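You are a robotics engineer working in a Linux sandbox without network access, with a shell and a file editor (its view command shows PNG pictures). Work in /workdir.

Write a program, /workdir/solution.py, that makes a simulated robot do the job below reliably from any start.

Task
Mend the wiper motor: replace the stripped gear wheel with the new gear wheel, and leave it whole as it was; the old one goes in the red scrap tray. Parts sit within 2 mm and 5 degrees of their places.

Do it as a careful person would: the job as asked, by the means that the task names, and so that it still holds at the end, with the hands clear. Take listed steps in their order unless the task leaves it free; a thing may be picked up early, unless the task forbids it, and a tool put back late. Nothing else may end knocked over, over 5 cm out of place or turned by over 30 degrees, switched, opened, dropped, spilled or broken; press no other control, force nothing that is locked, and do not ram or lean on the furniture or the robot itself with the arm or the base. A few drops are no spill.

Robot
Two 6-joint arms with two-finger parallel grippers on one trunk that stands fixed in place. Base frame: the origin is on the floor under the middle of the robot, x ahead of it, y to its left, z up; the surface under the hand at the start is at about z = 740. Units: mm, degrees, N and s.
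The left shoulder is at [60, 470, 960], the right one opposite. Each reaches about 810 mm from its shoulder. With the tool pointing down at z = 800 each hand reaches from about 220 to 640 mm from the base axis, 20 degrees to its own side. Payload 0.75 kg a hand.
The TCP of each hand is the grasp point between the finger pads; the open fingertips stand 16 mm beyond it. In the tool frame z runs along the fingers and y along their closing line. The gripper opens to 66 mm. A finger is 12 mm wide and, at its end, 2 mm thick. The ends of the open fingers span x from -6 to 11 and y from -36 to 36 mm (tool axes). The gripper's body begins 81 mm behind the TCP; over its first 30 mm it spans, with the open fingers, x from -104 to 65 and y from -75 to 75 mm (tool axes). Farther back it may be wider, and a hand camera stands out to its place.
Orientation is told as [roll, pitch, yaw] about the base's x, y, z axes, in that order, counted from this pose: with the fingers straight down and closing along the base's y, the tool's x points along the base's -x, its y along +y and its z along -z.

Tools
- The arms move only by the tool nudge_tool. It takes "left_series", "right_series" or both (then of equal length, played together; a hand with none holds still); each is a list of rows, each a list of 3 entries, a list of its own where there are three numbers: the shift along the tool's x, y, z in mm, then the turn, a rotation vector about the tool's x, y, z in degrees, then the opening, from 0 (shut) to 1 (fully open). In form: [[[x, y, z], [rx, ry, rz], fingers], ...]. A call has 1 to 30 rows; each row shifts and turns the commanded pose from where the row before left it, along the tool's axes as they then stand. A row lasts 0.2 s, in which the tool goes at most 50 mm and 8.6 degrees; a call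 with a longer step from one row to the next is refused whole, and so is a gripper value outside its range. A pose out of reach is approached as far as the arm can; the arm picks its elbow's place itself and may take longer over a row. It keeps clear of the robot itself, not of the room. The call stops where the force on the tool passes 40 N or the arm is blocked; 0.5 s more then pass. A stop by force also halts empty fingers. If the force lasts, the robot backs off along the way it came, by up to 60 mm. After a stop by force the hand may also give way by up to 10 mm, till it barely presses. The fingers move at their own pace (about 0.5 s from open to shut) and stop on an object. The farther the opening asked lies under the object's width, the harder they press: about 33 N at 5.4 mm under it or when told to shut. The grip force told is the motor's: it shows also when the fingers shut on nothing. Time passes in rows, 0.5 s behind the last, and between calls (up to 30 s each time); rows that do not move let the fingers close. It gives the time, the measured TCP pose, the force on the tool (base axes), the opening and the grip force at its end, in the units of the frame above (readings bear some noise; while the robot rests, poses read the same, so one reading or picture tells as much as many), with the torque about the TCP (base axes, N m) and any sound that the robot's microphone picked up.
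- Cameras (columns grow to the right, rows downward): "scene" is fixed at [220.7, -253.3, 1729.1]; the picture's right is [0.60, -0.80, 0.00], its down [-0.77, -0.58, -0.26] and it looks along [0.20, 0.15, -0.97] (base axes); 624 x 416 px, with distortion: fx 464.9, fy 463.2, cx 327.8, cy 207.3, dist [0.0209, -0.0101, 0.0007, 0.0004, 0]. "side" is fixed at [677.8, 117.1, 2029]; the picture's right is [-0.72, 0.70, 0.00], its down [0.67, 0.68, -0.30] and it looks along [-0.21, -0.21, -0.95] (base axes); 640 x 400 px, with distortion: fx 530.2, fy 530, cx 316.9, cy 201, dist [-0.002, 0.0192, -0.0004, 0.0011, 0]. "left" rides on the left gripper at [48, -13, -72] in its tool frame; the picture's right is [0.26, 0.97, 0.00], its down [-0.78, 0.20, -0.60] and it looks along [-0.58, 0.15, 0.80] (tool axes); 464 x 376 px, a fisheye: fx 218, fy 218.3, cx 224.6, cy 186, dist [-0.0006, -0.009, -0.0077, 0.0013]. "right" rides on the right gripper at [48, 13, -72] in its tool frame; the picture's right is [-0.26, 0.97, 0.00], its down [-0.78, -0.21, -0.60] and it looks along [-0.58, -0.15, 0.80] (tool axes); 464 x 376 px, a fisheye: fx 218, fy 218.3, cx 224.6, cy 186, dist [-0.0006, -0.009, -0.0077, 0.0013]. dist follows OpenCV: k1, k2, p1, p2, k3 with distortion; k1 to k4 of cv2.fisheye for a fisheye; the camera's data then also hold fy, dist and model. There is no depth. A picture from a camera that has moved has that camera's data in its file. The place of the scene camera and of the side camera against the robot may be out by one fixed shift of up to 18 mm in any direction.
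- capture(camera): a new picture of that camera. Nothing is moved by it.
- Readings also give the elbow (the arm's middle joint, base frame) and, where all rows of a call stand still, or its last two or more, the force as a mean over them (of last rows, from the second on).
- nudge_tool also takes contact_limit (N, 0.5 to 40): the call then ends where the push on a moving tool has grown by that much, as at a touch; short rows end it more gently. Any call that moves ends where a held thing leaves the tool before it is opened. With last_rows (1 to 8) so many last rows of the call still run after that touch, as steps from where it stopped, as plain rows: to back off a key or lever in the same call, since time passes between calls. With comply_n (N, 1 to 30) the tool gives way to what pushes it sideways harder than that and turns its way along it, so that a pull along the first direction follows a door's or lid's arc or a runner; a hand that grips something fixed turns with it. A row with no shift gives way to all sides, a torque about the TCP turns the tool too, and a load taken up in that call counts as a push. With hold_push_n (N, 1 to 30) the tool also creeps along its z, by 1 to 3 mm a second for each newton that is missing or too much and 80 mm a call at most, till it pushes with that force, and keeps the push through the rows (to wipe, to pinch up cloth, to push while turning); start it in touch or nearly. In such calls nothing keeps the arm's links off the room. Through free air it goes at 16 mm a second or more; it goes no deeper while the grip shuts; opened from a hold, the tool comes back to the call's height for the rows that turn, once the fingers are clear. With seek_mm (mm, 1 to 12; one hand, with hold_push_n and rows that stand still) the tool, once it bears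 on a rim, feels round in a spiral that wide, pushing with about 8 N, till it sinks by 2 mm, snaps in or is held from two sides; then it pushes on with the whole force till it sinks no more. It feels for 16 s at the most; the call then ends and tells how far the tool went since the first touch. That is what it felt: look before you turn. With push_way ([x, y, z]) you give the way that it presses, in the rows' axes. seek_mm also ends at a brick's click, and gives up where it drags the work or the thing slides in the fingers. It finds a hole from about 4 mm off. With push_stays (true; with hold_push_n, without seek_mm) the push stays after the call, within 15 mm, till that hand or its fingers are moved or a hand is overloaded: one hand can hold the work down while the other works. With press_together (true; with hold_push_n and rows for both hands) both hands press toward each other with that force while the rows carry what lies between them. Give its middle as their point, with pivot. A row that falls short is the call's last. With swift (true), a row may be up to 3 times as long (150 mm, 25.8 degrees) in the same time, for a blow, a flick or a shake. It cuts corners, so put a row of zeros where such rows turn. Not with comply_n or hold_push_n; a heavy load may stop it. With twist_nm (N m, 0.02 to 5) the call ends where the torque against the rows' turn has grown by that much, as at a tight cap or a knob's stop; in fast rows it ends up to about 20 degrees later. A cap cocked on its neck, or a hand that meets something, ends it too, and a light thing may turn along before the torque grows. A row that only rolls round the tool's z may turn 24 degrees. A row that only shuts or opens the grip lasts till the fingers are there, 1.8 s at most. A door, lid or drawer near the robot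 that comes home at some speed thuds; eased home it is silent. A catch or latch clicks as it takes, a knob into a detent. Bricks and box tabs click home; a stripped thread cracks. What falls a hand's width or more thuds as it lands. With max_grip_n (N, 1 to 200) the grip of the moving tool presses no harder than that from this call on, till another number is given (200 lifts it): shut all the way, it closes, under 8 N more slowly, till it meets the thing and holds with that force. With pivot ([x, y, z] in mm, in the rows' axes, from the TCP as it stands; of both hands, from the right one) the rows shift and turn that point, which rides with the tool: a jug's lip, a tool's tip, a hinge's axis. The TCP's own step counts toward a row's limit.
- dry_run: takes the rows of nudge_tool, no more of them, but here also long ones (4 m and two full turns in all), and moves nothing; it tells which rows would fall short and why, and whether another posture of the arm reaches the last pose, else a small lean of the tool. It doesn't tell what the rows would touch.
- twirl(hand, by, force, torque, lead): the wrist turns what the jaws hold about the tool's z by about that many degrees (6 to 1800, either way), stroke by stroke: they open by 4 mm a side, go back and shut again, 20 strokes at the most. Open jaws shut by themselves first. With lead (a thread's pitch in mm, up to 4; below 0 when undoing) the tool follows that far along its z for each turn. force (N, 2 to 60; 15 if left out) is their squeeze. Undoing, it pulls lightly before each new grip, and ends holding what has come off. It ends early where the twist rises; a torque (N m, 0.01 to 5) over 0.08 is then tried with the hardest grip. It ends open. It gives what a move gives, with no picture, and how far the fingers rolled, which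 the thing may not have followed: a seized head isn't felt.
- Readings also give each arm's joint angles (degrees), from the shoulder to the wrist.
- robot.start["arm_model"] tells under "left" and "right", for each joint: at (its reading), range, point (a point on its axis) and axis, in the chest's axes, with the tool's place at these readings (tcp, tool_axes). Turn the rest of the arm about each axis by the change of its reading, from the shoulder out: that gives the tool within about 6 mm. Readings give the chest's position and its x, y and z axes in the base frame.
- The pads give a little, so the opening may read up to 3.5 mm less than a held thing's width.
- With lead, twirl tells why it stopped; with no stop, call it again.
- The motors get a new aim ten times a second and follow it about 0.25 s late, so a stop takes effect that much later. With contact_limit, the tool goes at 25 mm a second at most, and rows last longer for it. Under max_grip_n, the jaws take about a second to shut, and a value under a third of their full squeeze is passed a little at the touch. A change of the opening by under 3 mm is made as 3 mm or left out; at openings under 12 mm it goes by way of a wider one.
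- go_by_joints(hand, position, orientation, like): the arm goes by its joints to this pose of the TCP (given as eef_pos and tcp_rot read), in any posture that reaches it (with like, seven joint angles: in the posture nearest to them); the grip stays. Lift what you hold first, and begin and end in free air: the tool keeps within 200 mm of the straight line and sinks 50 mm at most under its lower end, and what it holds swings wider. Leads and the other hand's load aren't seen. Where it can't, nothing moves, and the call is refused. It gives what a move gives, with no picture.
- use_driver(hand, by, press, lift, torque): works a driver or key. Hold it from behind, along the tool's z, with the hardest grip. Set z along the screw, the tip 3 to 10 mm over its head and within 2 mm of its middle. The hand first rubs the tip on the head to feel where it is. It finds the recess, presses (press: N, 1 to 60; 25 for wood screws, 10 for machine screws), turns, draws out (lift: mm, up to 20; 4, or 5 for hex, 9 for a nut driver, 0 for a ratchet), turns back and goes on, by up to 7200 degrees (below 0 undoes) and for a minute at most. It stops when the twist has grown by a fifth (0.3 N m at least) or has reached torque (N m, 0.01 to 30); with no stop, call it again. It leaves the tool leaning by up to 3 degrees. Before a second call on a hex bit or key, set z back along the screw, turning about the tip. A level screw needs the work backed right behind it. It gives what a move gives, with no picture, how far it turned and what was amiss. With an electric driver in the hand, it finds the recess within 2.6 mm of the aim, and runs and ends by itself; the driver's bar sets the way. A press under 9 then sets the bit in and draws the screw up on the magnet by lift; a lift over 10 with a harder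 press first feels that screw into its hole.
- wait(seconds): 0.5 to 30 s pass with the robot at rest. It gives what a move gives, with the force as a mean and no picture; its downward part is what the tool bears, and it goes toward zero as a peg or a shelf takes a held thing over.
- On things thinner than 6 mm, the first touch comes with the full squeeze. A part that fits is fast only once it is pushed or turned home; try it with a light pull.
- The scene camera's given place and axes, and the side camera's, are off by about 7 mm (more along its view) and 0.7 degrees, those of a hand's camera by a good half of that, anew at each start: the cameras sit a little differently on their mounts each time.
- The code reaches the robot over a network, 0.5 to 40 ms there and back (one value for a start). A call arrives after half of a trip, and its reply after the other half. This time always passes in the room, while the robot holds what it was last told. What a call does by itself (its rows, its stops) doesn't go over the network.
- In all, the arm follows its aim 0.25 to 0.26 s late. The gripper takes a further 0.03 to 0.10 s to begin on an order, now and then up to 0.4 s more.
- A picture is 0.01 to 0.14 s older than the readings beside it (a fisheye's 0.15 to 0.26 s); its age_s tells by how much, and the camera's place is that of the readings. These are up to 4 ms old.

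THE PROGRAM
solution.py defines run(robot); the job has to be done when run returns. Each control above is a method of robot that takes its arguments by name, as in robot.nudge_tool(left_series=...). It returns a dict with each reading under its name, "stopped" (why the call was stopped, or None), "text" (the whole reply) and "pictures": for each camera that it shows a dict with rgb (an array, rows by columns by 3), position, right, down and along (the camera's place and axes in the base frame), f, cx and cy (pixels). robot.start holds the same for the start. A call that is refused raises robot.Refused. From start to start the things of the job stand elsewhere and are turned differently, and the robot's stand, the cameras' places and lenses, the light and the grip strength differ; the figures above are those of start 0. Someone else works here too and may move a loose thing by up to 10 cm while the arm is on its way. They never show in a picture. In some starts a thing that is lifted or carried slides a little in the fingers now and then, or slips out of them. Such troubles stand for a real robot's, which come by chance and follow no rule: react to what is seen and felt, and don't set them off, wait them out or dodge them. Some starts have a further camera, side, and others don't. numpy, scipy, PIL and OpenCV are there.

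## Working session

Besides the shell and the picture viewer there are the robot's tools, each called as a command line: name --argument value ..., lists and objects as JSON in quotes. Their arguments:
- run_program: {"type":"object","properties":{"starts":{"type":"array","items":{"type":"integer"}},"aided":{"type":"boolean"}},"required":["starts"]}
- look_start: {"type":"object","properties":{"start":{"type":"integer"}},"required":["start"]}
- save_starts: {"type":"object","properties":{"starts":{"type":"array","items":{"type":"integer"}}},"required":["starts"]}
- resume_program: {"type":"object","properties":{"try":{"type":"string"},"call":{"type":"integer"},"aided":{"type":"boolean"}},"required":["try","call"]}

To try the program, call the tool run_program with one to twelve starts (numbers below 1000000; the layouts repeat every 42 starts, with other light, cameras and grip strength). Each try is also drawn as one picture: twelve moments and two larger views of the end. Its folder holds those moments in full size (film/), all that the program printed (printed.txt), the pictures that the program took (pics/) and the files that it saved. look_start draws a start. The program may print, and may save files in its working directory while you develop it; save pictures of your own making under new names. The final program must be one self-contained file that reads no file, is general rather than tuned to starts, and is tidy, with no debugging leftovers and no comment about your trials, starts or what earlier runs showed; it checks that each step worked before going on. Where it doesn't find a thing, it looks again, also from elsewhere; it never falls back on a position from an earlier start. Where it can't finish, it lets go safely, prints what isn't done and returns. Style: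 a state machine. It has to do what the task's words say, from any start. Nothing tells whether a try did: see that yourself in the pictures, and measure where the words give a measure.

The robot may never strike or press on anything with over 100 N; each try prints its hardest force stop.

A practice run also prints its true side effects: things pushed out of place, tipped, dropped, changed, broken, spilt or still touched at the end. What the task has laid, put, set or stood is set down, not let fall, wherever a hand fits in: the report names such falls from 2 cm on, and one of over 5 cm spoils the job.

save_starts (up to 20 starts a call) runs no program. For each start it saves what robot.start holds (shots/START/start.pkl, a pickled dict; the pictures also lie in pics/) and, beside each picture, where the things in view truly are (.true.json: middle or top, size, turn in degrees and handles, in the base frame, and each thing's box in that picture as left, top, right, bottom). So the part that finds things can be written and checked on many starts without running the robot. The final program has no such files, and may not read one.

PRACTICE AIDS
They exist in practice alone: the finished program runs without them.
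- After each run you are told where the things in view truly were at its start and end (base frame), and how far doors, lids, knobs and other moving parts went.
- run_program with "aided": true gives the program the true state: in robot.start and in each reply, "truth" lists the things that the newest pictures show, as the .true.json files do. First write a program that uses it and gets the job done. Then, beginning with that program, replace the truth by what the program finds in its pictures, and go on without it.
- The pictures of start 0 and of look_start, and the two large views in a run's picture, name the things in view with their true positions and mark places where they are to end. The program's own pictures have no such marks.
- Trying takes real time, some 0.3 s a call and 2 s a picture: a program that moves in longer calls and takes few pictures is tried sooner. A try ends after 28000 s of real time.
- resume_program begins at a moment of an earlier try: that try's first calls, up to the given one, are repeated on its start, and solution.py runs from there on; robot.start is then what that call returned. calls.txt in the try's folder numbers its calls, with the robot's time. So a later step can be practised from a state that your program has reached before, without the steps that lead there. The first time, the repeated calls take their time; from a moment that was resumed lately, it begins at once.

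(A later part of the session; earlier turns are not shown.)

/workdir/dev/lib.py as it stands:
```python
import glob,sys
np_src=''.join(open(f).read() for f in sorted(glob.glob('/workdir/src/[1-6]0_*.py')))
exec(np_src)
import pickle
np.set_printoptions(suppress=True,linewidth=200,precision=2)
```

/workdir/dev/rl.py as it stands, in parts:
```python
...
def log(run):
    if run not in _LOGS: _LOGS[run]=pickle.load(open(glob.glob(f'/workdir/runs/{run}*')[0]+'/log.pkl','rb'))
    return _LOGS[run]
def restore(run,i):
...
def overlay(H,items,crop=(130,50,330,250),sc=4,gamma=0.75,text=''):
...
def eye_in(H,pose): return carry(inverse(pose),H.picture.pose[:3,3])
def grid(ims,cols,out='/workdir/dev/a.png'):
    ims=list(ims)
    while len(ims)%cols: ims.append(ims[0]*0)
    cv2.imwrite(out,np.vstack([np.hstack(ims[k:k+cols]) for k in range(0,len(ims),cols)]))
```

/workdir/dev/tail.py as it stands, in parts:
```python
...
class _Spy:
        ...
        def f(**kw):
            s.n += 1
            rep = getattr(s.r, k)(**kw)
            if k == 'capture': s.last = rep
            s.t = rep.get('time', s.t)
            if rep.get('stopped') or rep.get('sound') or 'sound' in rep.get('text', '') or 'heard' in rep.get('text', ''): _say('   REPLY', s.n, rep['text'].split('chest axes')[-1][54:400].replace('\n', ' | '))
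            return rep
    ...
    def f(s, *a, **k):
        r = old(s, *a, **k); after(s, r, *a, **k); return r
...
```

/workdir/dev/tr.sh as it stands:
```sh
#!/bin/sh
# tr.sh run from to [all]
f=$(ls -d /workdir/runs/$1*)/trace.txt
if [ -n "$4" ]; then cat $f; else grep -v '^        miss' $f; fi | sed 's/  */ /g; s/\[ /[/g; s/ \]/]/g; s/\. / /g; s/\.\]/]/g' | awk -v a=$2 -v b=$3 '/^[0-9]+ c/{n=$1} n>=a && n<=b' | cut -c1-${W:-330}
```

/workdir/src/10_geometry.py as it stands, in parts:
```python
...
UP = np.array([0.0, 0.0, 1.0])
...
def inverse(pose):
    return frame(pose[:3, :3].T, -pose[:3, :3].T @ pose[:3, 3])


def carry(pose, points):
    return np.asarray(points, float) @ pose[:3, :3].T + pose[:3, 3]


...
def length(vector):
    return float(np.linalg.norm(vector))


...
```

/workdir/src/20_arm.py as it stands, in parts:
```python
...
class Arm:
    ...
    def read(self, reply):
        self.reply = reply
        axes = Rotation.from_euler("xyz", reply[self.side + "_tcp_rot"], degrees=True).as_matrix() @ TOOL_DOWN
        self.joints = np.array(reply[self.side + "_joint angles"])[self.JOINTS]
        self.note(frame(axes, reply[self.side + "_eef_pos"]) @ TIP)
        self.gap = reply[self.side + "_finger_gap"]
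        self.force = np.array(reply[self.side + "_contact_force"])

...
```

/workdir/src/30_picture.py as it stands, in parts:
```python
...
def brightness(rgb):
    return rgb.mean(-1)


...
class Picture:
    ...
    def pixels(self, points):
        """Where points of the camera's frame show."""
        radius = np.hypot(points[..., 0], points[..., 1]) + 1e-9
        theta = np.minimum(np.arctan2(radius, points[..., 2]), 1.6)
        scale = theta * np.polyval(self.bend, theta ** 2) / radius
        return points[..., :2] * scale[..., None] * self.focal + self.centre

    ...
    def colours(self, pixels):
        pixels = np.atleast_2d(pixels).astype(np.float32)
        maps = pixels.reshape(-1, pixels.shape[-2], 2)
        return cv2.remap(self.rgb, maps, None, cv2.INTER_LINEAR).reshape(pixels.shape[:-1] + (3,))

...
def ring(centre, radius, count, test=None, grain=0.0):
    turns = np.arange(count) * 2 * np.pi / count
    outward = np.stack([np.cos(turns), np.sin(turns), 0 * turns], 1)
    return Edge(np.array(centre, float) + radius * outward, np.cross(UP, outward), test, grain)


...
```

```bash
cd /workdir && cat src/50_hand.py
```

```text
# -------------------------------------------------------------------------------------------------- hand

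SAFE_HEIGHT = 826.0          # nothing on the board stands as high
FINGER = [cloud([(4.9, 0, 0), (-4.9, 0, 0), (4.9, 2.1, 0), (-4.9, 2.1, 0), (12, 3, -32), (12, 13, -32),
                 (-28, 6.5, -62), (-28, 25, -62)]),
          cloud([(12, 8, -32), (15, 15, -42), (15, 35, -42), (15, 35, -55), (15, 15, -55), (-28, 6.5, -62),
                 (-28, 55, -62)])]
GRIPPER = np.vstack([box((-108, 61), (-75, 75), (-97,)), box((30, 60), (0, 28), (-86,))])
LOOKOUTS = [(-110, -130, 950), (-130, 40, 950), (-110, -290, 950), (40, -230, 950), (10, -40, 950), (120, -150, 920)]


def finger_pieces(gap):
    return [(piece + [0, gap / 2, 0]) * [1, side, 1] for piece in FINGER for side in (-1, 1)]


def finger_outline(gap):
    strokes = [((4.85, 0.1, 0), (-4.85, 0.1, 0), 5, 0.15), ((-4.85, 0.1, 0), (-27.6, 6.5, -61.5), 14, 0.03),
               ((11.9, 13, -31.5), (4.85, 2.1, 0), 12, 0.05)]
    return [stroke(*((np.array(ends) + [0, gap / 2, 0]) * [1, side, 1])[::side], count, black_inside, margin)
            for *ends, count, margin in strokes for side in (-1, 1)]


def leaning(place, yaw, lean):
    """The tips at a place, pointing down and by lean degrees towards yaw."""
    return frame(turn(UP * yaw) @ turn([0, -lean, 0]) @ TOOL_DOWN, place)


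class Hand:
    """The right hand with its camera: knows where its tips, the motor and the loose things are on the board."""

    def __init__(self, robot, things):
        self.robot, self.things = robot, things
        self.arm = Arm(robot, "right")
        self.base = np.eye(4)                   # the frame of the readings
        self.error = np.zeros(6)                # from where the tips are read to where they are
        self.mount = self.camera = None         # the camera in the tips' frame: as it is told, and as it truly is
        self.motor = CASE
        self.load = self.hold = None            # the part in the fingers, and its pose in the tips' frame
        self.picture, self.sightings = None, []

    @property
    def tip(self):
        return offset(self.base @ self.arm.pose, self.error)

    def reading(self, tip):
        return inverse(self.base) @ frame(turn(-self.error[3:]) @ tip[:3, :3], tip[:3, 3] - self.error[:3])

    # -- seeing

    def calibrate(self):
        """Finds the camera's true place on the hand from the open fingers, where they show against the light."""
        picture = Picture(self.robot.capture(camera="right")["pictures"]["right"])
        self.mount = inverse(self.arm.pose) @ picture.pose
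        fingers = Body(lambda step: inverse(offset(self.mount, step)), lambda eye: finger_outline(self.arm.gap), None)
        result = fit(picture, [fingers], [3, 3, 3, 0.2, 0.2, 0.2], (20, 14, 8, 4, 2, 2))
        if result.found[0] > 0.7 * result.sought[0]:
            self.camera = offset(self.mount, result.values)
        return self.camera is not None

    def capture(self):
        picture = self.picture = Picture(self.robot.capture(camera="right")["pictures"]["right"])
        self.arm.note(picture.pose @ inverse(self.mount))
        picture.pose = self.tip @ self.camera
        picture.hidden |= picture.shape(self.tip, finger_pieces(self.arm.gap), 2)
        if self.load:
            self.load.pose = self.tip @ self.hold

    def hidden_by(self, things):
        mask = self.picture.hidden.copy()
        for thing in things:
            if thing.pose is not None:
                mask |= self.picture.shape(thing.pose, thing.pieces, 2)
        return mask

    def landmarks(self, tip, shift, tilt, reaches):
        """Fits the board and the motor near this pose of the tips; gives their poses and the share that was found."""
        self.picture.pose = tip @ self.camera
        hidden = self.hidden_by(self.things)

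        def board(values):
            return inverse(offset(tip, values[:6]) @ self.camera)

        bodies = [Body(board, board_outline, hidden),
                  Body(lambda values: board(values) @ offset(self.motor, values[6:]), motor_outline, hidden)]
        result = fit(self.picture, bodies, [shift] * 3 + [tilt] * 3 + [0.3, 0.3, 0.1, 0.25, 0.25, 0.25], reaches)
        motor = offset(self.motor, result.values[6:]) if result.found[1] > 30 else self.motor
        return offset(tip, result.values[:6]), motor, result.found.sum() / max(50, result.sought.sum())

    def settle_on(self, tip):
        """Takes this as the tips' pose, and lays the frame of the readings so that it suits all such sightings."""
        self.sightings.append([complex(*self.arm.pose[:2, 3]), complex(*tip[:2, 3])])
        read, seen = np.transpose(self.sightings)
        spin = np.vdot(read - read.mean(), seen - seen.mean()) + 500 * complex(*self.base[:2, 0])
        shift = seen.mean() - read.mean() * spin / abs(spin)
        self.base = frame(turn(UP * np.angle(spin, deg=True)), (shift.real, shift.imag, 0))
        self.error = difference(self.base @ self.arm.pose, tip)

    def look(self):
        """Takes a picture and corrects the poses of the tips, the motor and the load; tells whether it could."""
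        self.capture()
        for shift, tilt, reaches in ((2.5, 1.0, (10, 6, 3, 2)), (8, 2.5, (30, 20, 12, 6, 3, 2))):
            tip, motor, share = self.landmarks(self.tip, shift, tilt, reaches)
            if share > 0.5:
                self.motor = motor
                self.settle_on(tip)
                break
        self.picture.pose = self.tip @ self.camera
        if self.load:
            self.load.pose = self.tip @ self.hold
            if not self.load.seated and not isinstance(self.load, Gear):
                self.watch_load()
        return share > 0.5

    def find_board(self):
        """Looks for the yellow board with the black motor on it, turned any way, in a new picture."""
        self.capture()
        cell = 6
        layers = []
        for height, likeness in ((BOARD_TOP, yellow), (BOARD_TOP + 45, black)):
            places, rgb, shown = self.picture.plan_view(height, None, cell)
            layers.append(((likeness(rgb) - 0.2) * shown).astype(np.float32))
        grid = np.stack(np.meshgrid(*[np.arange(-60, 61) * cell] * 2, [0], indexing="ij"), -1)[:, :, 0]
        guesses = []
        for yaw in range(0, 360, 4):
            x, y, _ = np.moveaxis(grid @ turn(UP * yaw), -1, 0)
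            motor = (np.hypot(x, y) < 34) | ((np.abs(x - 42) < 27) & (np.abs(y + 91) < 40))
            score = sum(cv2.filter2D(layer, -1, shape.astype(np.float32), borderType=cv2.BORDER_CONSTANT)
                        for layer, shape in zip(layers, ((ground(x, y) == BOARD_TOP) & ~motor, 3 * motor)))
            best = np.unravel_index(score.argmax(), score.shape)
            guesses.append((score[best], inverse(frame(turn(UP * yaw), places[best] * [1, 1, 0]))))
        board = max(guesses, key=lambda guess: guess[0])[1]
        tip, _, share = self.landmarks(board @ self.tip, 25, 5, (35, 25, 16, 10, 6, 3, 2))
        if share > 0.5:
            self.base, self.sightings = board @ self.base, []
            self.settle_on(tip)
        self.picture.pose = self.tip @ self.camera
        return share > 0.5

    def shown_share(self, points, likeness, hidden=None):
        """The share of those points that show which have a colour; nothing where few of them show."""
        pixels = self.picture.pixels(carry(inverse(self.picture.pose), points))
        shown = self.picture.shows(pixels, hidden)
        return likeness(self.picture.colours(pixels))[shown].mean() if shown.mean() > 0.25 else np.nan

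    def match(self, thing, pose, spread, reaches, pivot=None):
        """Fits a thing near a pose in the newest picture; gives its pose and the share of its outline found.

        spread tells how far it may shift along the pivot's axes and turn about them.
        """
        picture = self.picture
        pivot = frame(origin=thing.middle(pose)) if pivot is None else pivot
        distance = length(thing.middle(pose) - picture.pose[:3, 3])
        hidden = self.hidden_by([other for other in self.things if other is not thing and other.pose is not None
                                 and length(other.middle() - picture.pose[:3, 3]) < distance])
        x, y, z = carry(inverse(self.motor), thing.middle(pose))
        if np.hypot(x, y) < 8 and z < RIM - 2:
            hidden |= 1 - picture.shape(self.motor, [ring((0, 0, RIM), 30.5, 36).points])

        def moved(values):
            return pivot @ frame(turn(values[3:]), values[:3]) @ inverse(pivot) @ pose

        body = Body(lambda values: inverse(picture.pose) @ moved(values), thing.outline, hidden)
        result = fit(picture, [body], spread, reaches)
        coloured = self.shown_share(carry(moved(result.values), thing.spots), thing.likeness, hidden) > 0.5
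        return moved(result.values), coloured * result.found[0] / max(30, result.sought[0])

    def pinched(self, hold):
        """The nearest hold that flat fingers allow: with the part's axis in the plane between them."""
        grip, axis = carry(hold, UP * self.load.grip), hold[:3, 2]
        axes = swing(axis, axis * [1, 0, 1]) @ hold[:3, :3]
        return frame(axes, grip * [1, 0, 1] - axes[:, 2] * self.load.grip)

    def watch_load(self):
        """Checks how the part sits in the fingers, since it may slide and turn between them."""
        pose = self.tip @ self.pinched(self.hold)
        for spread, reaches in (((1, 0.3, 1, 0.5, 2, 0.1), (4, 2, 2)), ((4, 0.3, 4, 0.5, 10, 0.1), (20, 12, 7, 4, 2, 2))):
            seen, share = self.match(self.load, pose, spread, reaches, self.tip)
            hold = inverse(self.tip) @ seen
            x, y, z = carry(hold, UP * self.load.grip)
            if share > 0.55 and abs(x) < 8 and abs(y) < 1.5 and abs(z) < 10:
                self.hold = hold
                break
        self.load.pose = self.tip @ self.hold

    def follow(self, thing):
        """Corrects the pose of a thing that has kept its place; tells whether it has."""
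        pose, share = self.match(thing, thing.pose, (3, 3, 1.5) + thing.play, (12, 7, 4, 2, 2))
        if share > 0.55:
            thing.pose = thing.rested(pose, self.picture.pose[:3, 3])
        return share > 0.55

    def glimpses(self, thing):
        """Places in the newest picture with the thing's colour and size, the best first."""
        picture, cell = self.picture, 3
        hidden = (self.hidden_by([other for other in self.things if other is not thing and other is not thing.under])
                  | picture.shape(np.eye(4), BOARD_PIECES, 2) | picture.shape(self.motor, MOTOR_PIECES, 2))
        places, rgb, shown = picture.plan_view(BOARD_TOP + thing.level, hidden, cell)
        layers = np.dstack([thing.likeness(rgb) * shown, shown]).astype(np.float32)

        def within(radius):
            kernel = cv2.getStructuringElement(cv2.MORPH_ELLIPSE, (2 * int(radius / cell) + 1,) * 2)
            return cv2.filter2D(layers, -1, kernel.astype(np.float32)), kernel.sum()

        (inner, area), (outer, _) = within(thing.patch), within(1.8 * thing.patch)
        outer -= inner
        score = inner[..., 0] / np.maximum(inner[..., 1], 0.5 * area) - outer[..., 0] / (outer[..., 1] + 1)
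        score[(np.abs(places[..., 0] - 10) > 250) | (np.abs(places[..., 1] + 60) > 400)] = 0
        found = []
        while score.max() > 0.25 and len(found) < 3:
            found.append(places[np.unravel_index(score.argmax(), score.shape)])
            score[np.linalg.norm(places - found[-1], axis=-1) < 2 * thing.patch] = 0
        return found

    def recognise(self, thing):
        """Finds the thing in the newest picture, however it lies; tells whether it could."""
        eye = self.picture.pose[:3, 3]
        matches = [self.match(thing, pose, np.r_[6, 6, 2, np.maximum(thing.play, 3)], (20, 12, 7, 4, 2, 2))
                   for place in self.glimpses(thing) for pose in thing.postures(eye, place)]
        pose, share = max(matches, key=lambda match: match[1], default=(None, 0))
        if share > 0.55:
            thing.pose = thing.rested(pose, eye)
        return share > 0.55

    def inspect(self, thing, place):
        """Looks for the thing from close above a place."""
        try:
            self.travel(self.natural(place + UP * (25 + 1.3 * thing.patch)))
        except OutOfReach:
            return False
        return (thing.pose is not None and self.follow(thing)) or self.recognise(thing)

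    def find(self, thing, near):
        """Looks for the thing near a place, and then from one lookout after the other."""
        if near is not None and self.inspect(thing, near):
            return True
        thing.pose = None
        for lookout in [None] + LOOKOUTS:
            if lookout:
                self.travel(self.natural(np.array(lookout, float), 0))
            for place in self.glimpses(thing):
                if self.inspect(thing, place):
                    return True
        return False

    # -- moving

    def bearing(self, place):
        away = place - carry(self.base, self.arm.shoulder)
        return np.degrees(np.arctan2(away[1], away[0]))

    def natural(self, place, lean=15):
        """The tips at a place, leaning away from the shoulder by lean degrees, or as much more as the arm needs."""
        for more in range(0, 45, 5):
            tip = leaning(place, self.bearing(place), lean + more)
            if self.arm.reaches(self.reading(self.raised(tip))):
                return tip
        raise OutOfReach(place.round())

    def walls(self, but):
        return FIXTURES + [wall for thing in self.things if thing is not but and thing.pose is not None
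                           for wall in thing.walls()]

    def stance(self, part, pose, holds):
        """The handiest pose of the tips that has the part at this pose, with any spin and one of these holds."""
        hand = np.vstack(finger_pieces(part.opening) + [GRIPPER])
        walls, options = self.walls(part), []
        for rank, hold in enumerate(holds):
            for spin in range(0, 360, 10):
                tip = pose @ frame(turn(UP * spin)) @ inverse(hold)
                points = carry(tip, hand)
                awkward = length(difference(leaning(tip[:3, 3], self.bearing(tip[:3, 3]), 15), tip)[3:])
                if np.all(points[:, 2] > ground(points[:, 0], points[:, 1])):
                    crowded = max(0, 8 - clearance(points, walls))
                    options.append((awkward + 8 * rank + 10 * crowded + 20 * (spin != 0), tip))
        for _, tip in sorted(options, key=lambda option: option[0]):
            if self.arm.reaches(self.reading(tip)) and self.arm.reaches(self.reading(self.raised(tip))):
                return tip
        raise OutOfReach(pose[:3, 3].round())

    def raised(self, tip):
        """The pose straight above, at which the tips and their load pass over everything."""
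        lowest = self.load.points(tip @ self.hold)[:, 2].min() if self.load else tip[2, 3]
        return offset(tip, UP * max(0.0, SAFE_HEIGHT - lowest))

    def go(self, tip, pace=25.0, push=None):
        self.arm.move(self.reading(tip), pace, None if push is None else self.base[:3, :3].T @ UP * -push)
        if self.load and self.arm.gap < self.load.hub - 6:
            raise Stopped("the fingers are empty")

    def travel(self, goal):
        """Goes to the goal, or to a safe height over it, and looks."""
        start, goal = self.raised(self.tip), self.raised(goal)
        way = difference(start, goal)
        if start[2, 3] > self.tip[2, 3] + 3 and length(way[:2]) + length(way[3:]) > 8:
            self.go(start, 12)
        if length(way[3:]) > 100:
            self.go(self.raised(self.natural((start[:3, 3] + goal[:3, 3]) / 2)))
        self.go(goal)
        self.look()

    def load_in(self, place):
        """The load's foot in the frame of a place."""
        return carry(inverse(place), self.load.pose[:3, 3])

    def bring(self, place, height, pace=4.0, push=None):
        """Brings the load's foot to a height over a place and its axis in line, and looks."""
        axes = self.load.pose[:3, :3]
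        pose = frame(swing(axes[:, 2], place[:3, 2]) @ axes, carry(place, UP * height))
        self.go(pose @ inverse(self.hold), pace, push)
        self.look()
```

```bash
cd /workdir && cat src/60_job.py; cat dev/tail.py; cat mk.sh
```

```text
# --------------------------------------------------------------------------------------------------- job

class Failed(Exception):
    """A step did not work and cannot be tried again."""


class Job:
    """The state machine: each state is a method that gives the next one."""

    MOST_TURNS = 24

    def __init__(self, robot):
        self.robot = robot
        self.old, self.new = OldGear("stripped gear wheel"), NewGear("new gear wheel")
        self.disc, self.cover, self.tray = Disc("contact disc"), Cover("cover"), Tray("scrap tray")
        self.old.under = self.tray
        self.parts = [self.old, self.new, self.disc, self.cover]
        self.hand = Hand(robot, self.parts + [self.tray])
        self.stack = []                 # the parts in the gear case, from the bottom up
        self.part = self.then = None    # the part in work, and the state that follows its lifting
        self.scrapped, self.turns = False, 0

    def run(self):
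        state = self.make_room
        while state:
            try:
                state = state()
            except Stopped as stop:
                print("stopped:", stop)
                state = self.recover
            except (Failed, OutOfReach, self.robot.Refused) as trouble:
                print("cannot go on:", type(trouble).__name__, trouble)
                state = None if state == self.give_up else self.give_up

    # -- getting ready

    def make_room(self):
        left = Arm(self.robot, "left")
        left.move(frame(left.pose[:3, :3], (250, 330, 1030)))
        return self.find_motor

    def find_motor(self):
        hand = self.hand
        for place in ((320, -170, 950), (270, -20, 960), (400, -330, 960), (250, -330, 1000)):
            hand.go(hand.natural(np.array(place, float), 0))
            if (hand.camera is not None or hand.calibrate()) and hand.find_board():
                break
        else:
            raise Failed("the work board is not in sight")
        for place in ((-110, -200, 950), (-70, -90, 920)):
            hand.travel(hand.natural(np.array(place, float), 0))
        self.stack = [self.old, self.disc, self.cover]
        self.place_stack()
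        return self.find_things

    def find_things(self):
        for thing in (self.new, self.tray):
            self.find(thing)
        return self.plan

    def find(self, thing):
        if not self.hand.find(thing, None if thing.pose is None else thing.middle()):
            raise Failed(f"the {thing.name} is not to be found")

    def seat_of(self, part):
        return self.hand.motor @ frame(origin=UP * part.seat)

    def place_stack(self):
        for part in self.stack:
            part.pose, part.seated = self.seat_of(part), True

    def plan(self):
        """Picks the next part to move and where it goes."""
        self.turns += 1
        if self.turns > self.MOST_TURNS:
            raise Failed("too many attempts")
        whole = [self.new, self.disc, self.cover]
        if self.old in self.stack:
            self.part = self.stack[-1]
            self.then = self.scrap if self.part is self.old else self.park
        elif not self.scrapped:
            self.part, self.then = self.old, self.scrap
        elif self.stack != whole:
            self.part, self.then = whole[len(self.stack)], self.line_up
        else:
            return self.finish
        return self.approach

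    # -- taking a part

    def approach(self):
        hand, part = self.hand, self.part
        hand.arm.fingers(part.opening)
        if part not in self.stack:
            self.find(part)
        holds = [inverse(leaning(UP * part.grip, 0, lean)) for lean in (15, 25, 35)]
        hand.hold = inverse(hand.stance(part, part.pose, holds)) @ part.pose
        hand.travel(part.pose @ frame(origin=UP * 22) @ inverse(hand.hold))
        return self.grasp

    def grasp(self):
        hand, part = self.hand, self.part

        def go_to(height, pace):
            hand.go(part.pose @ frame(origin=UP * height) @ inverse(hand.hold), pace)
            hand.look()

        def in_place():
            self.place_stack()
            return part in self.stack or hand.follow(part)

        def miss():
            return carry(inverse(part.pose), hand.tip[:3, 3]) - UP * part.grip

        for height in (20, 5, 0, 0, 0, 0):
            if not in_place():
                hand.go(offset(hand.tip, part.pose[:3, 2] * 25), 5)
                return self.plan
            if miss()[2] > height + 8 or (height == 0 and length(miss() * [1, 1, 0.7]) > 0.9):
                go_to(height, 10 if height > 5 else 4)
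            elif height == 0:
                break
        hand.arm.fingers(0)
        if abs(hand.arm.gap - part.hub + 1) > 3:
            print(f"missed the {part.name}")
            return self.let_go
        hand.look()
        in_place()
        hand.load, hand.hold = part, inverse(hand.tip) @ part.pose
        return self.draw_out if part.seated else self.pick_up

    def draw_out(self):
        """Draws the part straight up out of the case, and pulls harder for as long as it sticks."""
        hand, part, pull = self.hand, self.part, 0
        while (height := hand.load_in(hand.motor)[2]) < part.entry + 1.5:
            hand.bring(hand.motor, min(height + 10, part.entry + 6), 2.5, -pull)
            pull = pull + 5 if hand.load_in(hand.motor)[2] < height + 2 else 0
            if pull > 30:
                raise Failed(f"the {part.name} does not come out")
        self.stack.remove(part)
        part.seated = False
        return self.then

    def pick_up(self):
        self.hand.go(offset(self.hand.tip, UP * 15), 3)
        self.hand.look()
        return self.then

    # -- putting it somewhere

    def carry_over(self, place):
        hand = self.hand
        hand.travel(hand.stance(self.part, place, [hand.hold]))

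    def set_down(self, place):
        """Lowers the load till it bears on what lies at the place."""
        hand = self.hand
        hand.bring(place, 6, 10)
        for depth in (-2, -5, -8):
            hand.bring(place, depth, 2, 0)
            if hand.load_in(place)[2] > depth + 1.2:
                break
        return self.let_go

    def bare(self, spot):
        """Whether nothing but the board shows round this spot."""
        points = np.vstack([ring(spot, radius, 24).points for radius in range(8, int(self.part.radius) + 8, 8)])
        hidden = self.hand.hidden_by([self.part]) | self.hand.picture.shape(self.hand.motor, MOTOR_PIECES, 3)
        return not self.hand.shown_share(points, yellow, hidden) < 0.9

    def park(self):
        hand, part = self.hand, self.part
        walls, edge = hand.walls(part), part.radius + 12
        spots = [np.array([x, y, BOARD_TOP]) for x in np.arange(BOARD_X[0] + edge, BOARD_X[1] - edge, 8)
                 for y in np.arange(BOARD_Y[0] + edge, BOARD_Y[1] - edge, 8)]
        room = [min(clearance(np.array([spot - UP * 200]), walls) - part.radius, 30) for spot in spots]
        ranked = sorted((length(spot[:2]) - 8 * free, *spot) for spot, free in zip(spots, room) if free > 12)
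        for _, *spot in ranked:
            place = frame(origin=spot)
            if hand.arm.reaches(hand.reading(leaning(spot + UP * 110, hand.bearing(np.array(spot)), 12))):
                if self.bare(spot):
                    self.carry_over(place)
                    if self.bare(spot):
                        return self.set_down(place)
        raise Failed(f"there is no room for the {part.name}")

    def scrap(self):
        hand, tray = self.hand, self.tray

        def floor():
            return tray.pose @ frame(origin=UP * tray.floor)

        for _ in range(3):
            self.carry_over(floor())
            if hand.follow(tray):
                hand.bring(floor(), 32, 12)
                if hand.follow(tray):
                    return self.set_down(floor())
            if not hand.recognise(tray):
                self.find(tray)
        raise Failed("the tray does not keep still")

    def line_up(self):
        self.place_stack()
        self.carry_over(self.hand.motor @ frame(origin=UP * (self.part.entry + 8)))
        return self.insert

    def insert(self):
        """Lines the part up just over its seat and lowers it; where it lands on the edge, tries a little aside."""
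        hand, part = self.hand, self.part
        aims = [np.zeros(3)] * 2 + [turn(UP * yaw) @ [far, 0, 0] for far in (1.2, 2.2) for yaw in range(0, 360, 60)]
        for aim in aims:
            def place():
                return hand.motor @ frame(origin=aim)

            hand.bring(place(), part.entry + 6)
            for attempt in range(6):
                hand.bring(place(), part.entry + 2.5)
                if length(hand.load_in(place())[:2]) < 0.4 + 0.08 * attempt:
                    break
            hand.bring(place(), part.entry - 4, 2, 0)
            if hand.load_in(place())[2] < part.entry - 1.5:
                return self.push_home
        raise Failed(f"the {part.name} does not go in")

    def push_home(self):
        """Lowers the part into its seat, and pushes harder for as long as it sticks."""
        hand, part, push = self.hand, self.part, 0
        part.seated = True
        while (height := hand.load_in(hand.motor)[2]) > part.seat + 0.5 and push <= 30:
            hand.bring(hand.motor, max(height - 10, part.seat - 1), 2.5, push)
            push = push + 5 if hand.load_in(hand.motor)[2] > height - 2 else 0
        hand.bring(hand.motor, part.seat - 1, 2.5, part.fit)
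        return self.let_go

    def let_go(self):
        hand, part = self.hand, self.part
        if hand.load:
            hand.go(hand.tip, push=0)
        hand.arm.fingers(part.opening)
        hand.load = None
        hand.go(offset(hand.tip, part.pose[:3, 2] * 22), 4)
        return self.check

    def check(self):
        """Looks where the part has come to lie."""
        hand, part = self.hand, self.part
        if part.seated:
            hand.look()
            pose, share = hand.match(part, self.seat_of(part), (2, 2, 2, 2, 2, 0.1), (8, 4, 2, 2))
            print(part.name, "seat", share.round(2), difference(self.seat_of(part), pose))
            if part not in self.stack:
                self.stack.append(part)
            self.place_stack()
        elif part is self.old and self.in_tray():
            part.pose, self.scrapped = None, True
        else:
            self.find(part)
        return self.plan

    def in_tray(self):
        """Whether the old wheel shows in the scrap tray."""
        self.find(self.tray)
        inside = np.array([(x, y, 22) for x in range(-44, 45, 4) for y in range(-48, 49, 4)])
        return self.hand.shown_share(carry(self.tray.pose, inside), self.old.likeness) > 0.08

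    # -- troubles and the end

    def recover(self):
        hand = self.hand
        if hand.load and hand.arm.gap < hand.load.hub - 6:
            hand.load = None
            hand.arm.fingers(self.part.opening)
            return self.check
        raise Failed("the arm met something")

    def finish(self):
        hand = self.hand
        hand.arm.fingers(FULL_GAP)
        hand.travel(hand.natural(np.array(LOOKOUTS[0], float), 0))
        print("done: the new gear wheel is in, the case is closed and the old wheel is in the scrap tray")

    def give_up(self):
        print("not done")


def run(robot):
    Job(robot).run()


# ---- dev logging
import pickle, traceback, zlib
np.set_printoptions(suppress=True, linewidth=250, precision=1)
LOG, TR = [], []
def _say(*a): TR.append(' '.join(str(x) for x in a))
_NAMES = {'stripped gear wheel': 'stripped gear wheel', 'new gear wheel': 'new gear wheel', 'contact disc': 'contact disc', 'cover': 'gear case cover', 'scrap tray': 'red scrap tray'}
class _Spy:
    def __init__(s, r): s.r = r; s.start = r.start; s.Refused = r.Refused; s.last = None; s.n = 0; s.t = 0
    def __getattr__(s, k):
        def f(**kw):
            s.n += 1
            rep = getattr(s.r, k)(**kw)
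            if k == 'capture': s.last = rep
            s.t = rep.get('time', s.t)
            if rep.get('stopped') or rep.get('sound') or 'sound' in rep.get('text', '') or 'heard' in rep.get('text', ''): _say('   REPLY', s.n, rep['text'].split('chest axes')[-1][54:400].replace('\n', ' | '))
            return rep
        return f
def _wrap(cls, name, after):
    old = getattr(cls, name)
    def f(s, *a, **k):
        r = old(s, *a, **k); after(s, r, *a, **k); return r
    setattr(cls, name, f)
_STATE = ['']; _LM = [None]; _MS = []
def _lm(s, r, *a): _LM[0] = r[2]
def _match(s, r, thing, *a): _MS.append((thing.name[:3], round(float(r[1]), 2)))
def _look(s, r):
    rep = s.robot.last; p = dict(rep['pictures']['right']); p['rgb'] = cv2.imencode('.png', np.asarray(p['rgb'], np.uint8))[1]
    LOG.append(dict(tag=_STATE[0], pic=p, tip=s.tip, cam=s.camera, read=s.arm.pose, q=s.arm.joints, gap=s.arm.gap, truth=rep.get('truth'), motor=s.motor, load=s.load and s.load.name, hold=s.hold, poses={t.name: t.pose for t in s.things}, call=s.robot.n, base=s.base))
    x = ''
    if s.load:
        x = f"{s.load.name[:3]} foot {s.load_in(s.motor)} ax {np.degrees((inverse(s.motor) @ s.load.pose)[:2, 2])} hold {carry(s.hold, UP * s.load.grip)} {np.degrees(s.hold[:2, 2])}"
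    tr = ' '.join(f"{t['name'][:1]}{[int(v) for v in t['centre']]}/{t['tilt']}" for t in rep.get('truth') or [] if t['name'] in ('wiper motor', _NAMES.get(_JOB[0].part and _JOB[0].part.name)))
    _say(len(LOG) - 1, f'c{s.robot.n}', _STATE[0], 'tip', s.tip[:3, 3], 'err', s.error, 'lm %.2f' % (_LM[0] or 0), 'mot', difference(CASE, s.motor), 'F', s.arm.force, 'g', s.arm.gap, x, _MS[-3:], tr); _MS.clear()
def _seen(s, r, thing): _say('     ', thing.name, r, _MS[-14:], None if thing.pose is None else (thing.middle(), np.degrees(thing.pose[:2, 2]))); _MS.clear()
def _move(s, r, goal, pace=25, push=None): _say('        miss', difference(goal, s.pose), 'p', pace, 'push', None if push is None else -push[2], 'drift', s.drift.round(2).tolist(), 'heave %.1f' % s.heave)
_wrap(Hand, 'landmarks', _lm); _wrap(Hand, 'match', _match); _wrap(Hand, 'look', _look); _wrap(Hand, 'find_board', _look)
_wrap(Hand, 'follow', _seen); _wrap(Hand, 'recognise', _seen); _wrap(Arm, 'move', _move)
_JOB = [None]; _SEQ = []
def _state(name):
    old = getattr(Job, name)
    def f(s):
        _STATE[0] = name; _say('==', name, s.part and s.part.name, 't', s.robot.t)
        if name not in ('plan', 'grasp', 'draw_out', 'pick_up', 'push_home', 'let_go', 'check', 'line_up', 'make_room', 'find_motor', 'find_things'): _SEQ.append(f"{name[:4]}:{s.part.name[:3] if s.part else ''}")
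        return old(s)
    setattr(Job, name, f)
for _n in 'make_room find_motor find_things plan approach grasp draw_out pick_up park scrap line_up insert push_home let_go check recover finish give_up'.split():
    if hasattr(Job, _n): _state(_n)
def run(robot):
    try:
        _JOB[0] = Job(_Spy(robot)); _JOB[0].run()
    except Exception:
        print(traceback.format_exc()[-900:])
    finally:
        print(' '.join(_SEQ), 'looks', len(LOG))
        pickle.dump(LOG, open('log.pkl', 'wb')); open('trace.txt', 'w').write('\n'.join(TR) + '\n')
#!/bin/sh
cd /workdir
if [ "$1" = final ]; then cat src/[1-6]0_*.py > solution.py; else cat src/[1-6]0_*.py dev/tail.py $1 > solution.py; fi
python3 -c "import ast;ast.parse(open('solution.py').read())"; wc -l solution.py
```

```bash
cd /workdir && ls runs && ls runs/* | head -40 && cat dev/rl.py dev/cal.py dev/tv.sh dev/t_hold.py
```

```text
004_start0
005_start0
006_start0
007_start0
008_start0
009_start0
009_start1
009_start2
010_start0
011_start0
011_start1
011_start2
012_start0
012_start2
013_start0
013_start1
013_start2
013_start3
014_start0
014_start1
014_start2
014_start3
014_start4
014_start5
runs/004_start0:
calls.txt
film
film.png
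pics
printed.txt
solution.py

runs/005_start0:
calls.txt
film
film.png
pics
printed.txt
solution.py

runs/006_start0:
calls.txt
film
film.png
log.pkl
pics
printed.txt
solution.py

runs/007_start0:
calls.txt
film
film.png
log.pkl
pics
printed.txt
solution.py

runs/008_start0:
calls.txt
film
film.png
log.pkl
pics
exec(open('/workdir/dev/lib.py').read())
_START=pickle.load(open('/workdir/shots/0/start.pkl','rb'))
class _R: start=_START; Refused=KeyError
_LOGS={}
def log(run):
    if run not in _LOGS: _LOGS[run]=pickle.load(open(glob.glob(f'/workdir/runs/{run}*')[0]+'/log.pkl','rb'))
    return _LOGS[run]
def restore(run,i):
    e=log(run)[i]; J=Job(_R); H=J.hand; p=dict(e['pic']); p['rgb']=cv2.imdecode(p['rgb'],1)
    H.base=e['base']; H.arm.pose=e['read']; H.arm.gap=e['gap']; H.error=difference(H.base@H.arm.pose,e['tip']); H.camera=e['cam']; H.motor=e['motor']
    P=H.picture=Picture(p); P.raw=p['rgb']; P.pose=H.tip@H.camera; P.hidden|=P.shape(H.tip,finger_pieces(H.arm.gap),2)
    for t in H.things:
        t.pose=e['poses'][t.name]
        if t.name==e['load']: H.load=t
    H.hold=e['hold']
    return J,H,e
def overlay(H,items,crop=(130,50,330,250),sc=4,gamma=0.75,text=''):
    P=H.picture; x0,y0,x1,y1=crop
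    im=(255*(P.raw[y0:y1,x0:x1,::-1]/255.)**gamma).astype(np.uint8); im=cv2.resize(im,None,fx=sc,fy=sc,interpolation=cv2.INTER_CUBIC)
    for pose,edges,col in items:
        for ed in edges:
            for u,v in P.pixels(carry(inverse(P.pose)@pose,ed.points)):
                cv2.circle(im,(int(((u-x0+.5)*sc-.5)*8),int(((v-y0+.5)*sc-.5)*8)),11,col,-1,cv2.LINE_AA,3)
    cv2.putText(im,text,(4,16),0,0.55,(255,0,255),2)
    return im
def eye_in(H,pose): return carry(inverse(pose),H.picture.pose[:3,3])
def grid(ims,cols,out='/workdir/dev/a.png'):
    ims=list(ims)
    while len(ims)%cols: ims.append(ims[0]*0)
    cv2.imwrite(out,np.vstack([np.hstack(ims[k:k+cols]) for k in range(0,len(ims),cols)]))
exec(open('/workdir/dev/rl.py').read())
from scipy.optimize import least_squares
def measure(H,pose,edge,reach=3,hid=None):
    P=H.picture; T=inverse(P.pose)@pose; px=P.pixels(carry(T,edge.points)); keep=P.shows(px,hid)
    if not keep.any(): return None
    edge=only(edge,keep); px=px[keep]; al=(P.pixels(carry(T,edge.points+0.1*edge.tangents))-px)/0.1; n=unit(al)[:,::-1]*[-1,1]
    f,g=P.edges(px,n,reach,edge.test,edge.grain*np.linalg.norm(al,axis=1).mean()); g&=P.shows(f,hid)
    return P,T,unit(edge.points[g]*[1,1,0]),f[g],n[g],keep.sum()
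def calib(name,frames,r,z,side,test,grain=0,fixz=False):
    for it in range(2):
        M=[]
        for H,pose in frames:
            e=ring((0,0,z),r,60,test,grain); eye=eye_in(H,pose)
            e=side(e,eye) if side else e
            m=measure(H,pose,e,4 if it==0 else 2)
            if m: M.append(m)
        def res(v): return np.r_[np.concatenate([((P.pixels(carry(T,d*v[0]+UP*v[1]))-f)*n).sum(1) for P,T,d,f,n,_ in M]),(v[1]-z)*(1000 if fixz else 0.3)]
        o=least_squares(res,[r,z],loss='cauchy',f_scale=0.5); r,z=o.x
    x=res(o.x)[:-1]; print(name.ljust(16),'r %.2f z %.2f'%(r,z),'found %.2f'%(len(x)/sum(m[5] for m in M)),'inl %.2f'%(np.abs(x)<1).mean(),'mad %.2f'%np.median(np.abs(x)),len(x))
def seated(runs,name,attr):
    out=[]
    for run in runs:
        for i,e in enumerate(log(run)):
            J,H,e=restore(run,i) if e['tag'] in ('approach','grasp') else (None,None,None)
            if J is None: continue
            p=getattr(J,attr); above=[q for q in (J.disc,J.cover) if q.seat>p.seat+.1 and length(q.pose[:2,3])<10]
            if p.pose is not None and length(p.pose[:2,3])<5 and not above and p.pose[2,3]<800: out.append((H,J.seat_of(p)))
    print(name,len(out)); return out
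if __name__=='__main__':
    runs=['013_start%d'%k for k in range(4)]
    F=seated(runs,'cover','cover')
    calib('far',F,35.8,8.8,far_side,black_inside); calib('near',F,35.8,7.2,near_side,black_inside)
    F=seated(runs,'disc','disc')
    calib('hubtop far',F,13,12.7,far_side,blue_inside); calib('hubbot near',F,13,1.9,near_side,blue_inside)
    calib('plate near',F,24,1,near_side,brass_inside); calib('plate far',F,24,1.6,far_side,brass_inside)
    calib('hole near',F,9.3,13,near_side,blue_outside)
#!/bin/sh
# compact trace: tv.sh run from to
W=400 /workdir/dev/tr.sh $1 $2 $3 all | grep -v '^== \(plan\|grasp\)' | sed 's/ p [0-9.]* push None.*//; s/ drift.*//; s/ w\[.*\]\/[0-9]*//; s/ err \[[^]]*\]//; s/ mot \[[^]]*\]//; s/ c[0-9]* / /; s/array//g; s/\(push -\?[0-9]*\)\.[0-9]*/\1/' | awk '/^ miss/{m=$0;next}{print $0 m; m=""}' | cut -c1-${W:-230}
exec(open('/workdir/dev/rl.py').read())
np.set_printoptions(precision=1,sign=' ',floatmode='fixed')
for run in sys.argv[1:]:
  h0={}
  for i,e in enumerate(log(run)):
    if not e['load']: h0={}; continue
    J,H,e=restore(run,i); p=H.load
    if p.name not in h0: h0[p.name]=H.hold@frame(origin=UP*0); print('\n',run[4:],p.name[:5],end=' ')
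    H.hold=h0[p.name]; p.pose=H.tip@H.hold
    if e['tag']=='draw_out' and H.load_in(H.motor)[2]<p.entry: continue
    pose=H.tip@H.pinched(H.hold)
    seen,share=H.match(p,pose,(4,.3,4,.5,10,.1),(12,7,4,2,2),H.tip)
    d=difference(p.pose,seen); R=H.tip[:3,:3]; fw=unit(R[:,2]*[1,1,0]); sd=np.cross(UP,fw)
    print(f"| {i} {share:.2f}",np.array([d[:3]@fw,d[:3]@sd,d[2],d[3:]@sd]),end=' ')
```

```bash
cd /workdir && cat dev/lib.py && cat > dev/t_new.py <<'EOF'
exec(open('/workdir/dev/rl.py').read())
for k in range(6):
    run='014_start%d'%k
    out=[]
    for i,e in enumerate(log(run)):
        p=e['poses']['new gear wheel']
        if p is None: continue
        d=length(carry(p,UP*38)-e['tip'][:3,3])
        if d<75: out.append(f"{i}:{e['tag'][:4]}{'*' if e['load']=='new gear wheel' else ''}:{d:.0f}")
    print(run,' '.join(out[:45]))
EOF
python3 dev/t_new.py
```

```text
import glob,sys
np_src=''.join(open(f).read() for f in sorted(glob.glob('/workdir/src/[1-6]0_*.py')))
exec(np_src)
import pickle
np.set_printoptions(suppress=True,linewidth=200,precision=2)
014_start0 46:appr:60 47:appr:35 48:gras:26 49:appr:58 50:appr:37 51:gras:26 52:gras:12 53:appr:56 54:appr:35 55:gras:26 56:gras:12 57:gras:6 58:appr:58 59:appr:36 60:gras:25 61:gras:12 62:appr:59 63:appr:36 64:gras:27 65:gras:11 66:gras:5 67:appr:57 68:appr:37 69:gras:26 70:gras:12 71:gras:6 72:appr:59 73:appr:35 74:gras:26 75:gras:12 76:gras:5 77:gras:7 78:gras:6 79:appr:56 80:appr:38 81:gras:26 82:gras:11 83:appr:57 84:appr:35 85:gras:26 86:gras:11 87:gras:6 88:appr:58 89:appr:39 90:gras:24
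014_start1 49:appr:57 50:appr:39 51:gras:25 52:gras:12 53:appr:59 54:appr:38 55:gras:25 56:appr:57 57:appr:35 58:gras:28 59:gras:12 60:appr:58 61:appr:39 62:gras:25 63:gras:10 64:appr:58 65:appr:38 66:gras:26 67:gras:11 68:appr:58 69:appr:38 70:gras:25 71:appr:59 72:appr:37 73:gras:27 74:gras:11 75:appr:57 76:appr:37 77:gras:26 78:appr:57 79:appr:36 80:gras:26 81:gras:11 82:appr:59 83:appr:36 84:gras:27 85:gras:10 86:gras:7 87:appr:57 88:appr:39 89:gras:25 90:gras:11 91:appr:60 92:appr:37 93:gras:26
014_start2 49:appr:62 50:appr:37 51:gras:27 52:gras:11 53:appr:59 54:appr:39 55:gras:26 56:appr:58 57:appr:38 58:gras:26 59:appr:58 60:appr:37 61:gras:27 62:gras:11 63:gras:6 64:appr:58 65:appr:37 66:gras:27 67:appr:58 68:appr:37 69:gras:27 70:appr:58 71:appr:37 72:gras:27 73:appr:59 74:appr:39 75:gras:26 76:gras:11 77:gras:6 78:appr:58 79:appr:37 80:gras:27 81:appr:58 82:appr:37 83:gras:27 84:appr:59 85:appr:37 86:gras:26 87:appr:60 88:appr:38 89:gras:27 90:gras:11 91:gras:6 92:appr:57 93:appr:39
014_start3 50:appr:60 51:appr:37 52:gras:28 53:gras:10 54:appr:59 55:appr:37 56:gras:26 57:gras:9 58:appr:59 59:appr:38 60:gras:26 61:gras:12 62:gras:5 63:appr:55 64:appr:36 65:gras:27 66:gras:11 67:gras:5 68:appr:59 69:appr:37 70:gras:26 71:gras:11 72:appr:57 73:appr:36 74:gras:27 75:gras:11 76:appr:58 77:appr:39 78:gras:25 79:gras:11 80:appr:59 81:appr:37 82:gras:25 83:gras:12 84:gras:5 85:gras:5 86:pick*:5 87:line*:5 88:inse*:5 89:inse*:5 90:inse*:5 91:inse*:5 92:inse*:5 93:inse*:5 94:inse*:5
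014_start4 43:appr:61 44:appr:38 45:gras:27 46:gras:11 47:appr:56 48:appr:37 49:gras:28 50:gras:12 51:gras:6 52:gras:5 53:appr:56 54:appr:38 55:gras:28 56:gras:12 57:gras:5 58:appr:56 59:appr:37 60:gras:29 61:gras:11 62:gras:5 63:appr:57 64:appr:38 65:gras:27 66:gras:11 67:appr:57 68:appr:40 69:gras:26 70:gras:11 71:gras:6 72:gras:5 73:appr:56 74:appr:38 75:gras:26 76:gras:11 77:gras:6 78:gras:5 79:gras:6 80:pick*:6 81:line*:6 82:inse*:6 83:inse*:6 84:inse*:6 85:inse*:6 86:inse*:6 87:inse*:6
014_start5 47:appr:61 48:appr:38 49:gras:27 50:gras:10 51:gras:6 52:gras:6 53:appr:57 54:appr:36 55:gras:28 56:gras:11 57:gras:6 58:gras:6 59:pick*:6 60:line*:6 61:inse*:6 62:inse*:6 63:inse*:6 64:inse*:6 65:push*:6 66:push*:6 67:push*:6 68:push*:6 69:push*:6 70:push*:6 71:chec:25 82:line:40 83:inse:28 84:inse:27 85:inse:24 86:inse:25 87:inse:27 88:inse:26 89:inse:18 90:push:10 91:push:8 92:push:8 93:push:7 94:push:7 95:chec:27 104:line:46 105:inse:27 106:inse:23 107:inse:15 108:push:14 109:push:14
```

```bash
cd /workdir && cat > dev/t_new2.py <<'EOF'
exec(open('/workdir/dev/rl.py').read())
ims=[]
for run,i in [('014_start0',46),('014_start0',48),('014_start0',57),('014_start1',49),('014_start1',52),('014_start2',63),('014_start5',59),('014_start5',62),('014_start5',71)]:
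    J,H,e=restore(run,i); p=J.new
    pose=p.pose
    ims.append(overlay(H,[(pose,[ring((0,0,38),29.5,40),ring((0,0,54),8.8,16)],(0,0,255))],crop=(110,40,350,270),sc=2,text=f'{run[-1]} {i}'))
grid(ims,3)
EOF
python3 dev/t_new2.py
```

```text
(no output)
```

View /workdir/dev/a.png

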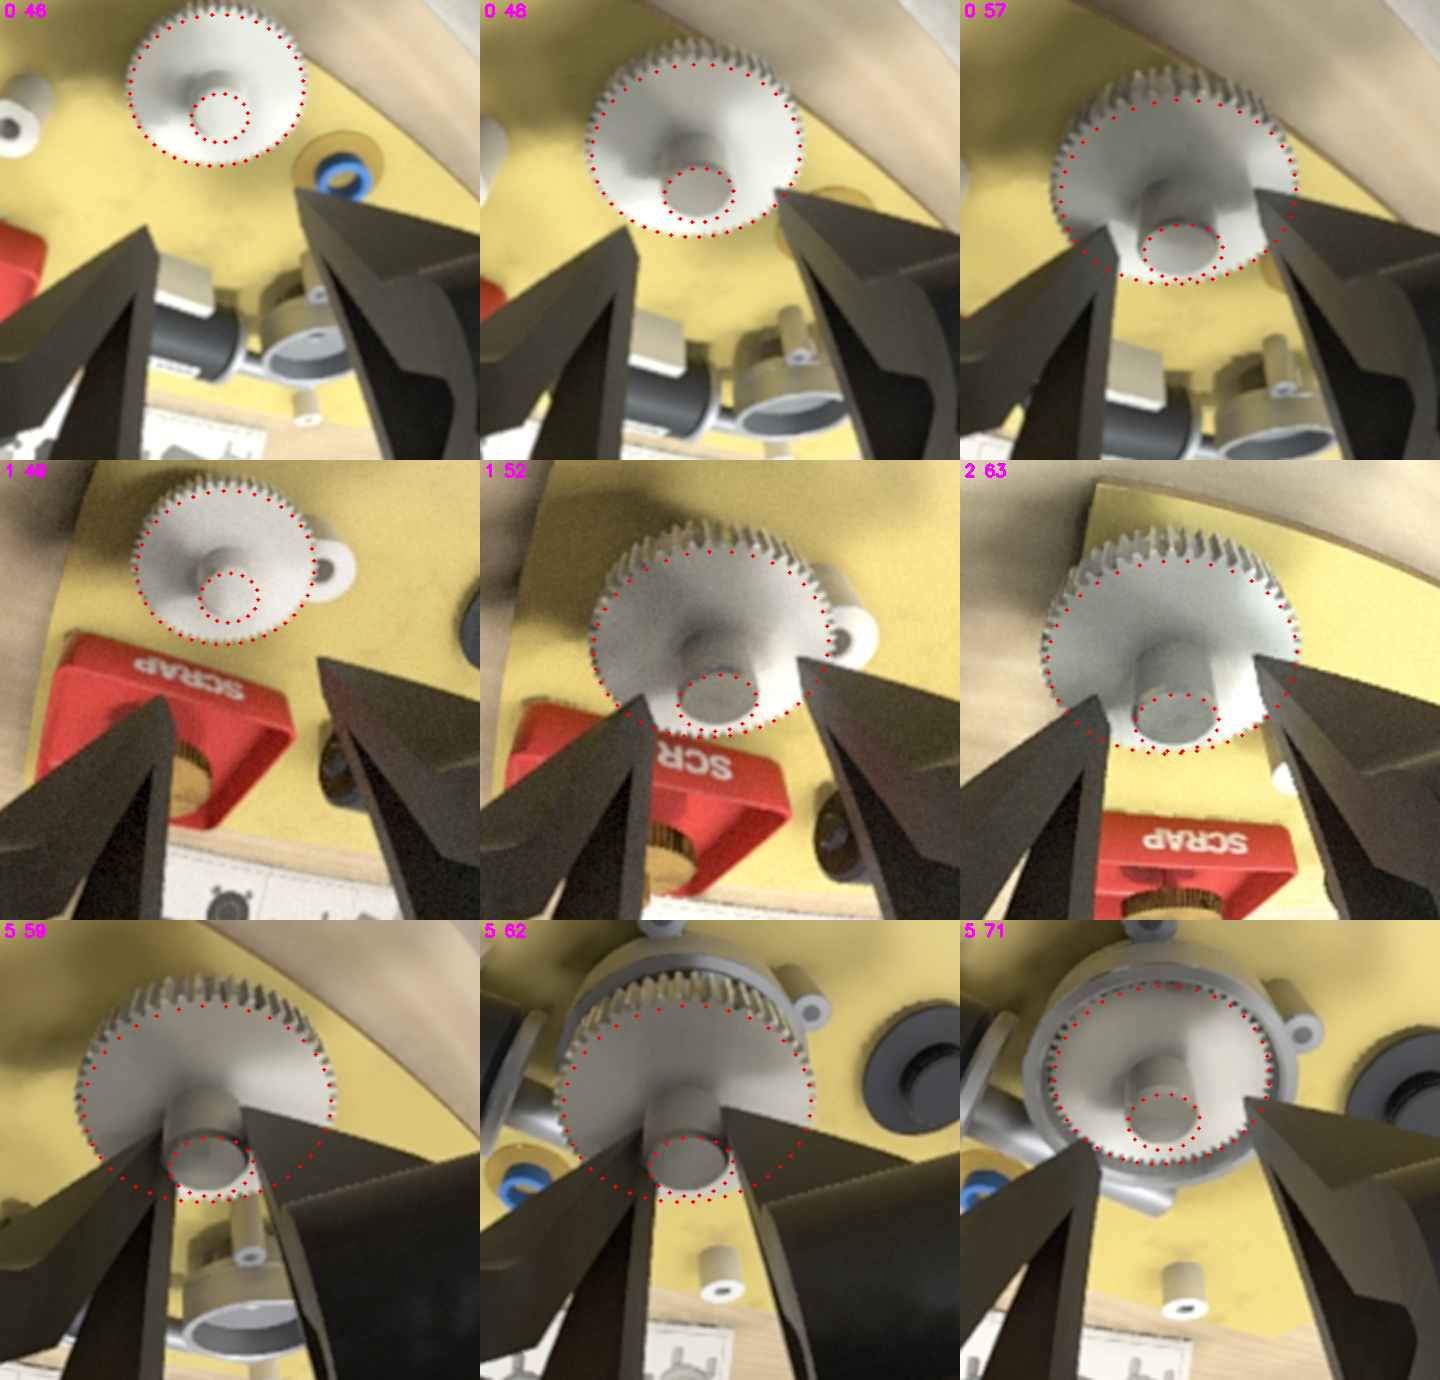

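```bash
cd /workdir && cat > dev/t_new3.py <<'EOF'
exec(open('/workdir/dev/rl.py').read())
ims=[]
fr=[('014_start0',46,'new'),('014_start0',48,'new'),('014_start0',57,'new'),('014_start1',52,'new'),('014_start2',63,'new'),('014_start5',59,'new'),('014_start5',62,'new'),('014_start5',71,'new')]
for k in (0,2):
    L=log('014_start%d'%k); idx=[i for i,e in enumerate(L) if e['load']=='stripped gear wheel']
    fr+=[('014_start%d'%k,idx[-1],'old'),('014_start%d'%k,idx[-4],'old')]
for run,i,a in fr:
    J,H,e=restore(run,i); p=getattr(J,a); pose=p.pose; P=H.picture
    eye=eye_in(H,pose); a0=np.arctan2(eye[1],eye[0])
    t=a0+np.linspace(-np.pi,np.pi,1200); r=np.linspace(36,24,72)
    pts=np.stack([np.cos(t)*r[:,None],np.sin(t)*r[:,None],38+0*t*r[:,None]],-1)
    px=P.pixels(carry(inverse(P.pose)@pose,pts)); im=P.colours(px)
    im=(255*(im[...,::-1]/255)**.75).astype(np.uint8).copy()
    for rr in (28,30,32): im[np.abs(r-rr).argmin(),::20]=(0,0,255)
    ims.append(im)
    g=brightness(P.colours(px))[20:50,350:850]; f=np.abs(np.fft.rfft((g-g.mean(1,keepdims=True))*np.hanning(500),4800,axis=1)).sum(0); print(run,i,a,(f[100:].argmax()+100)/4)
grid(ims,1)
EOF
python3 dev/t_new3.py
```

```text
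014_start0 46 new 58.25
014_start0 48 new 58.5
014_start0 57 new 58.25
014_start1 52 new 58.75
014_start2 63 new 58.75
014_start5 59 new 58.5
014_start5 62 new 58.5
014_start5 71 new 58.75
014_start0 44 old 57.5
014_start0 41 old 57.75
014_start2 47 old 57.5
014_start2 44 old 57.75
```

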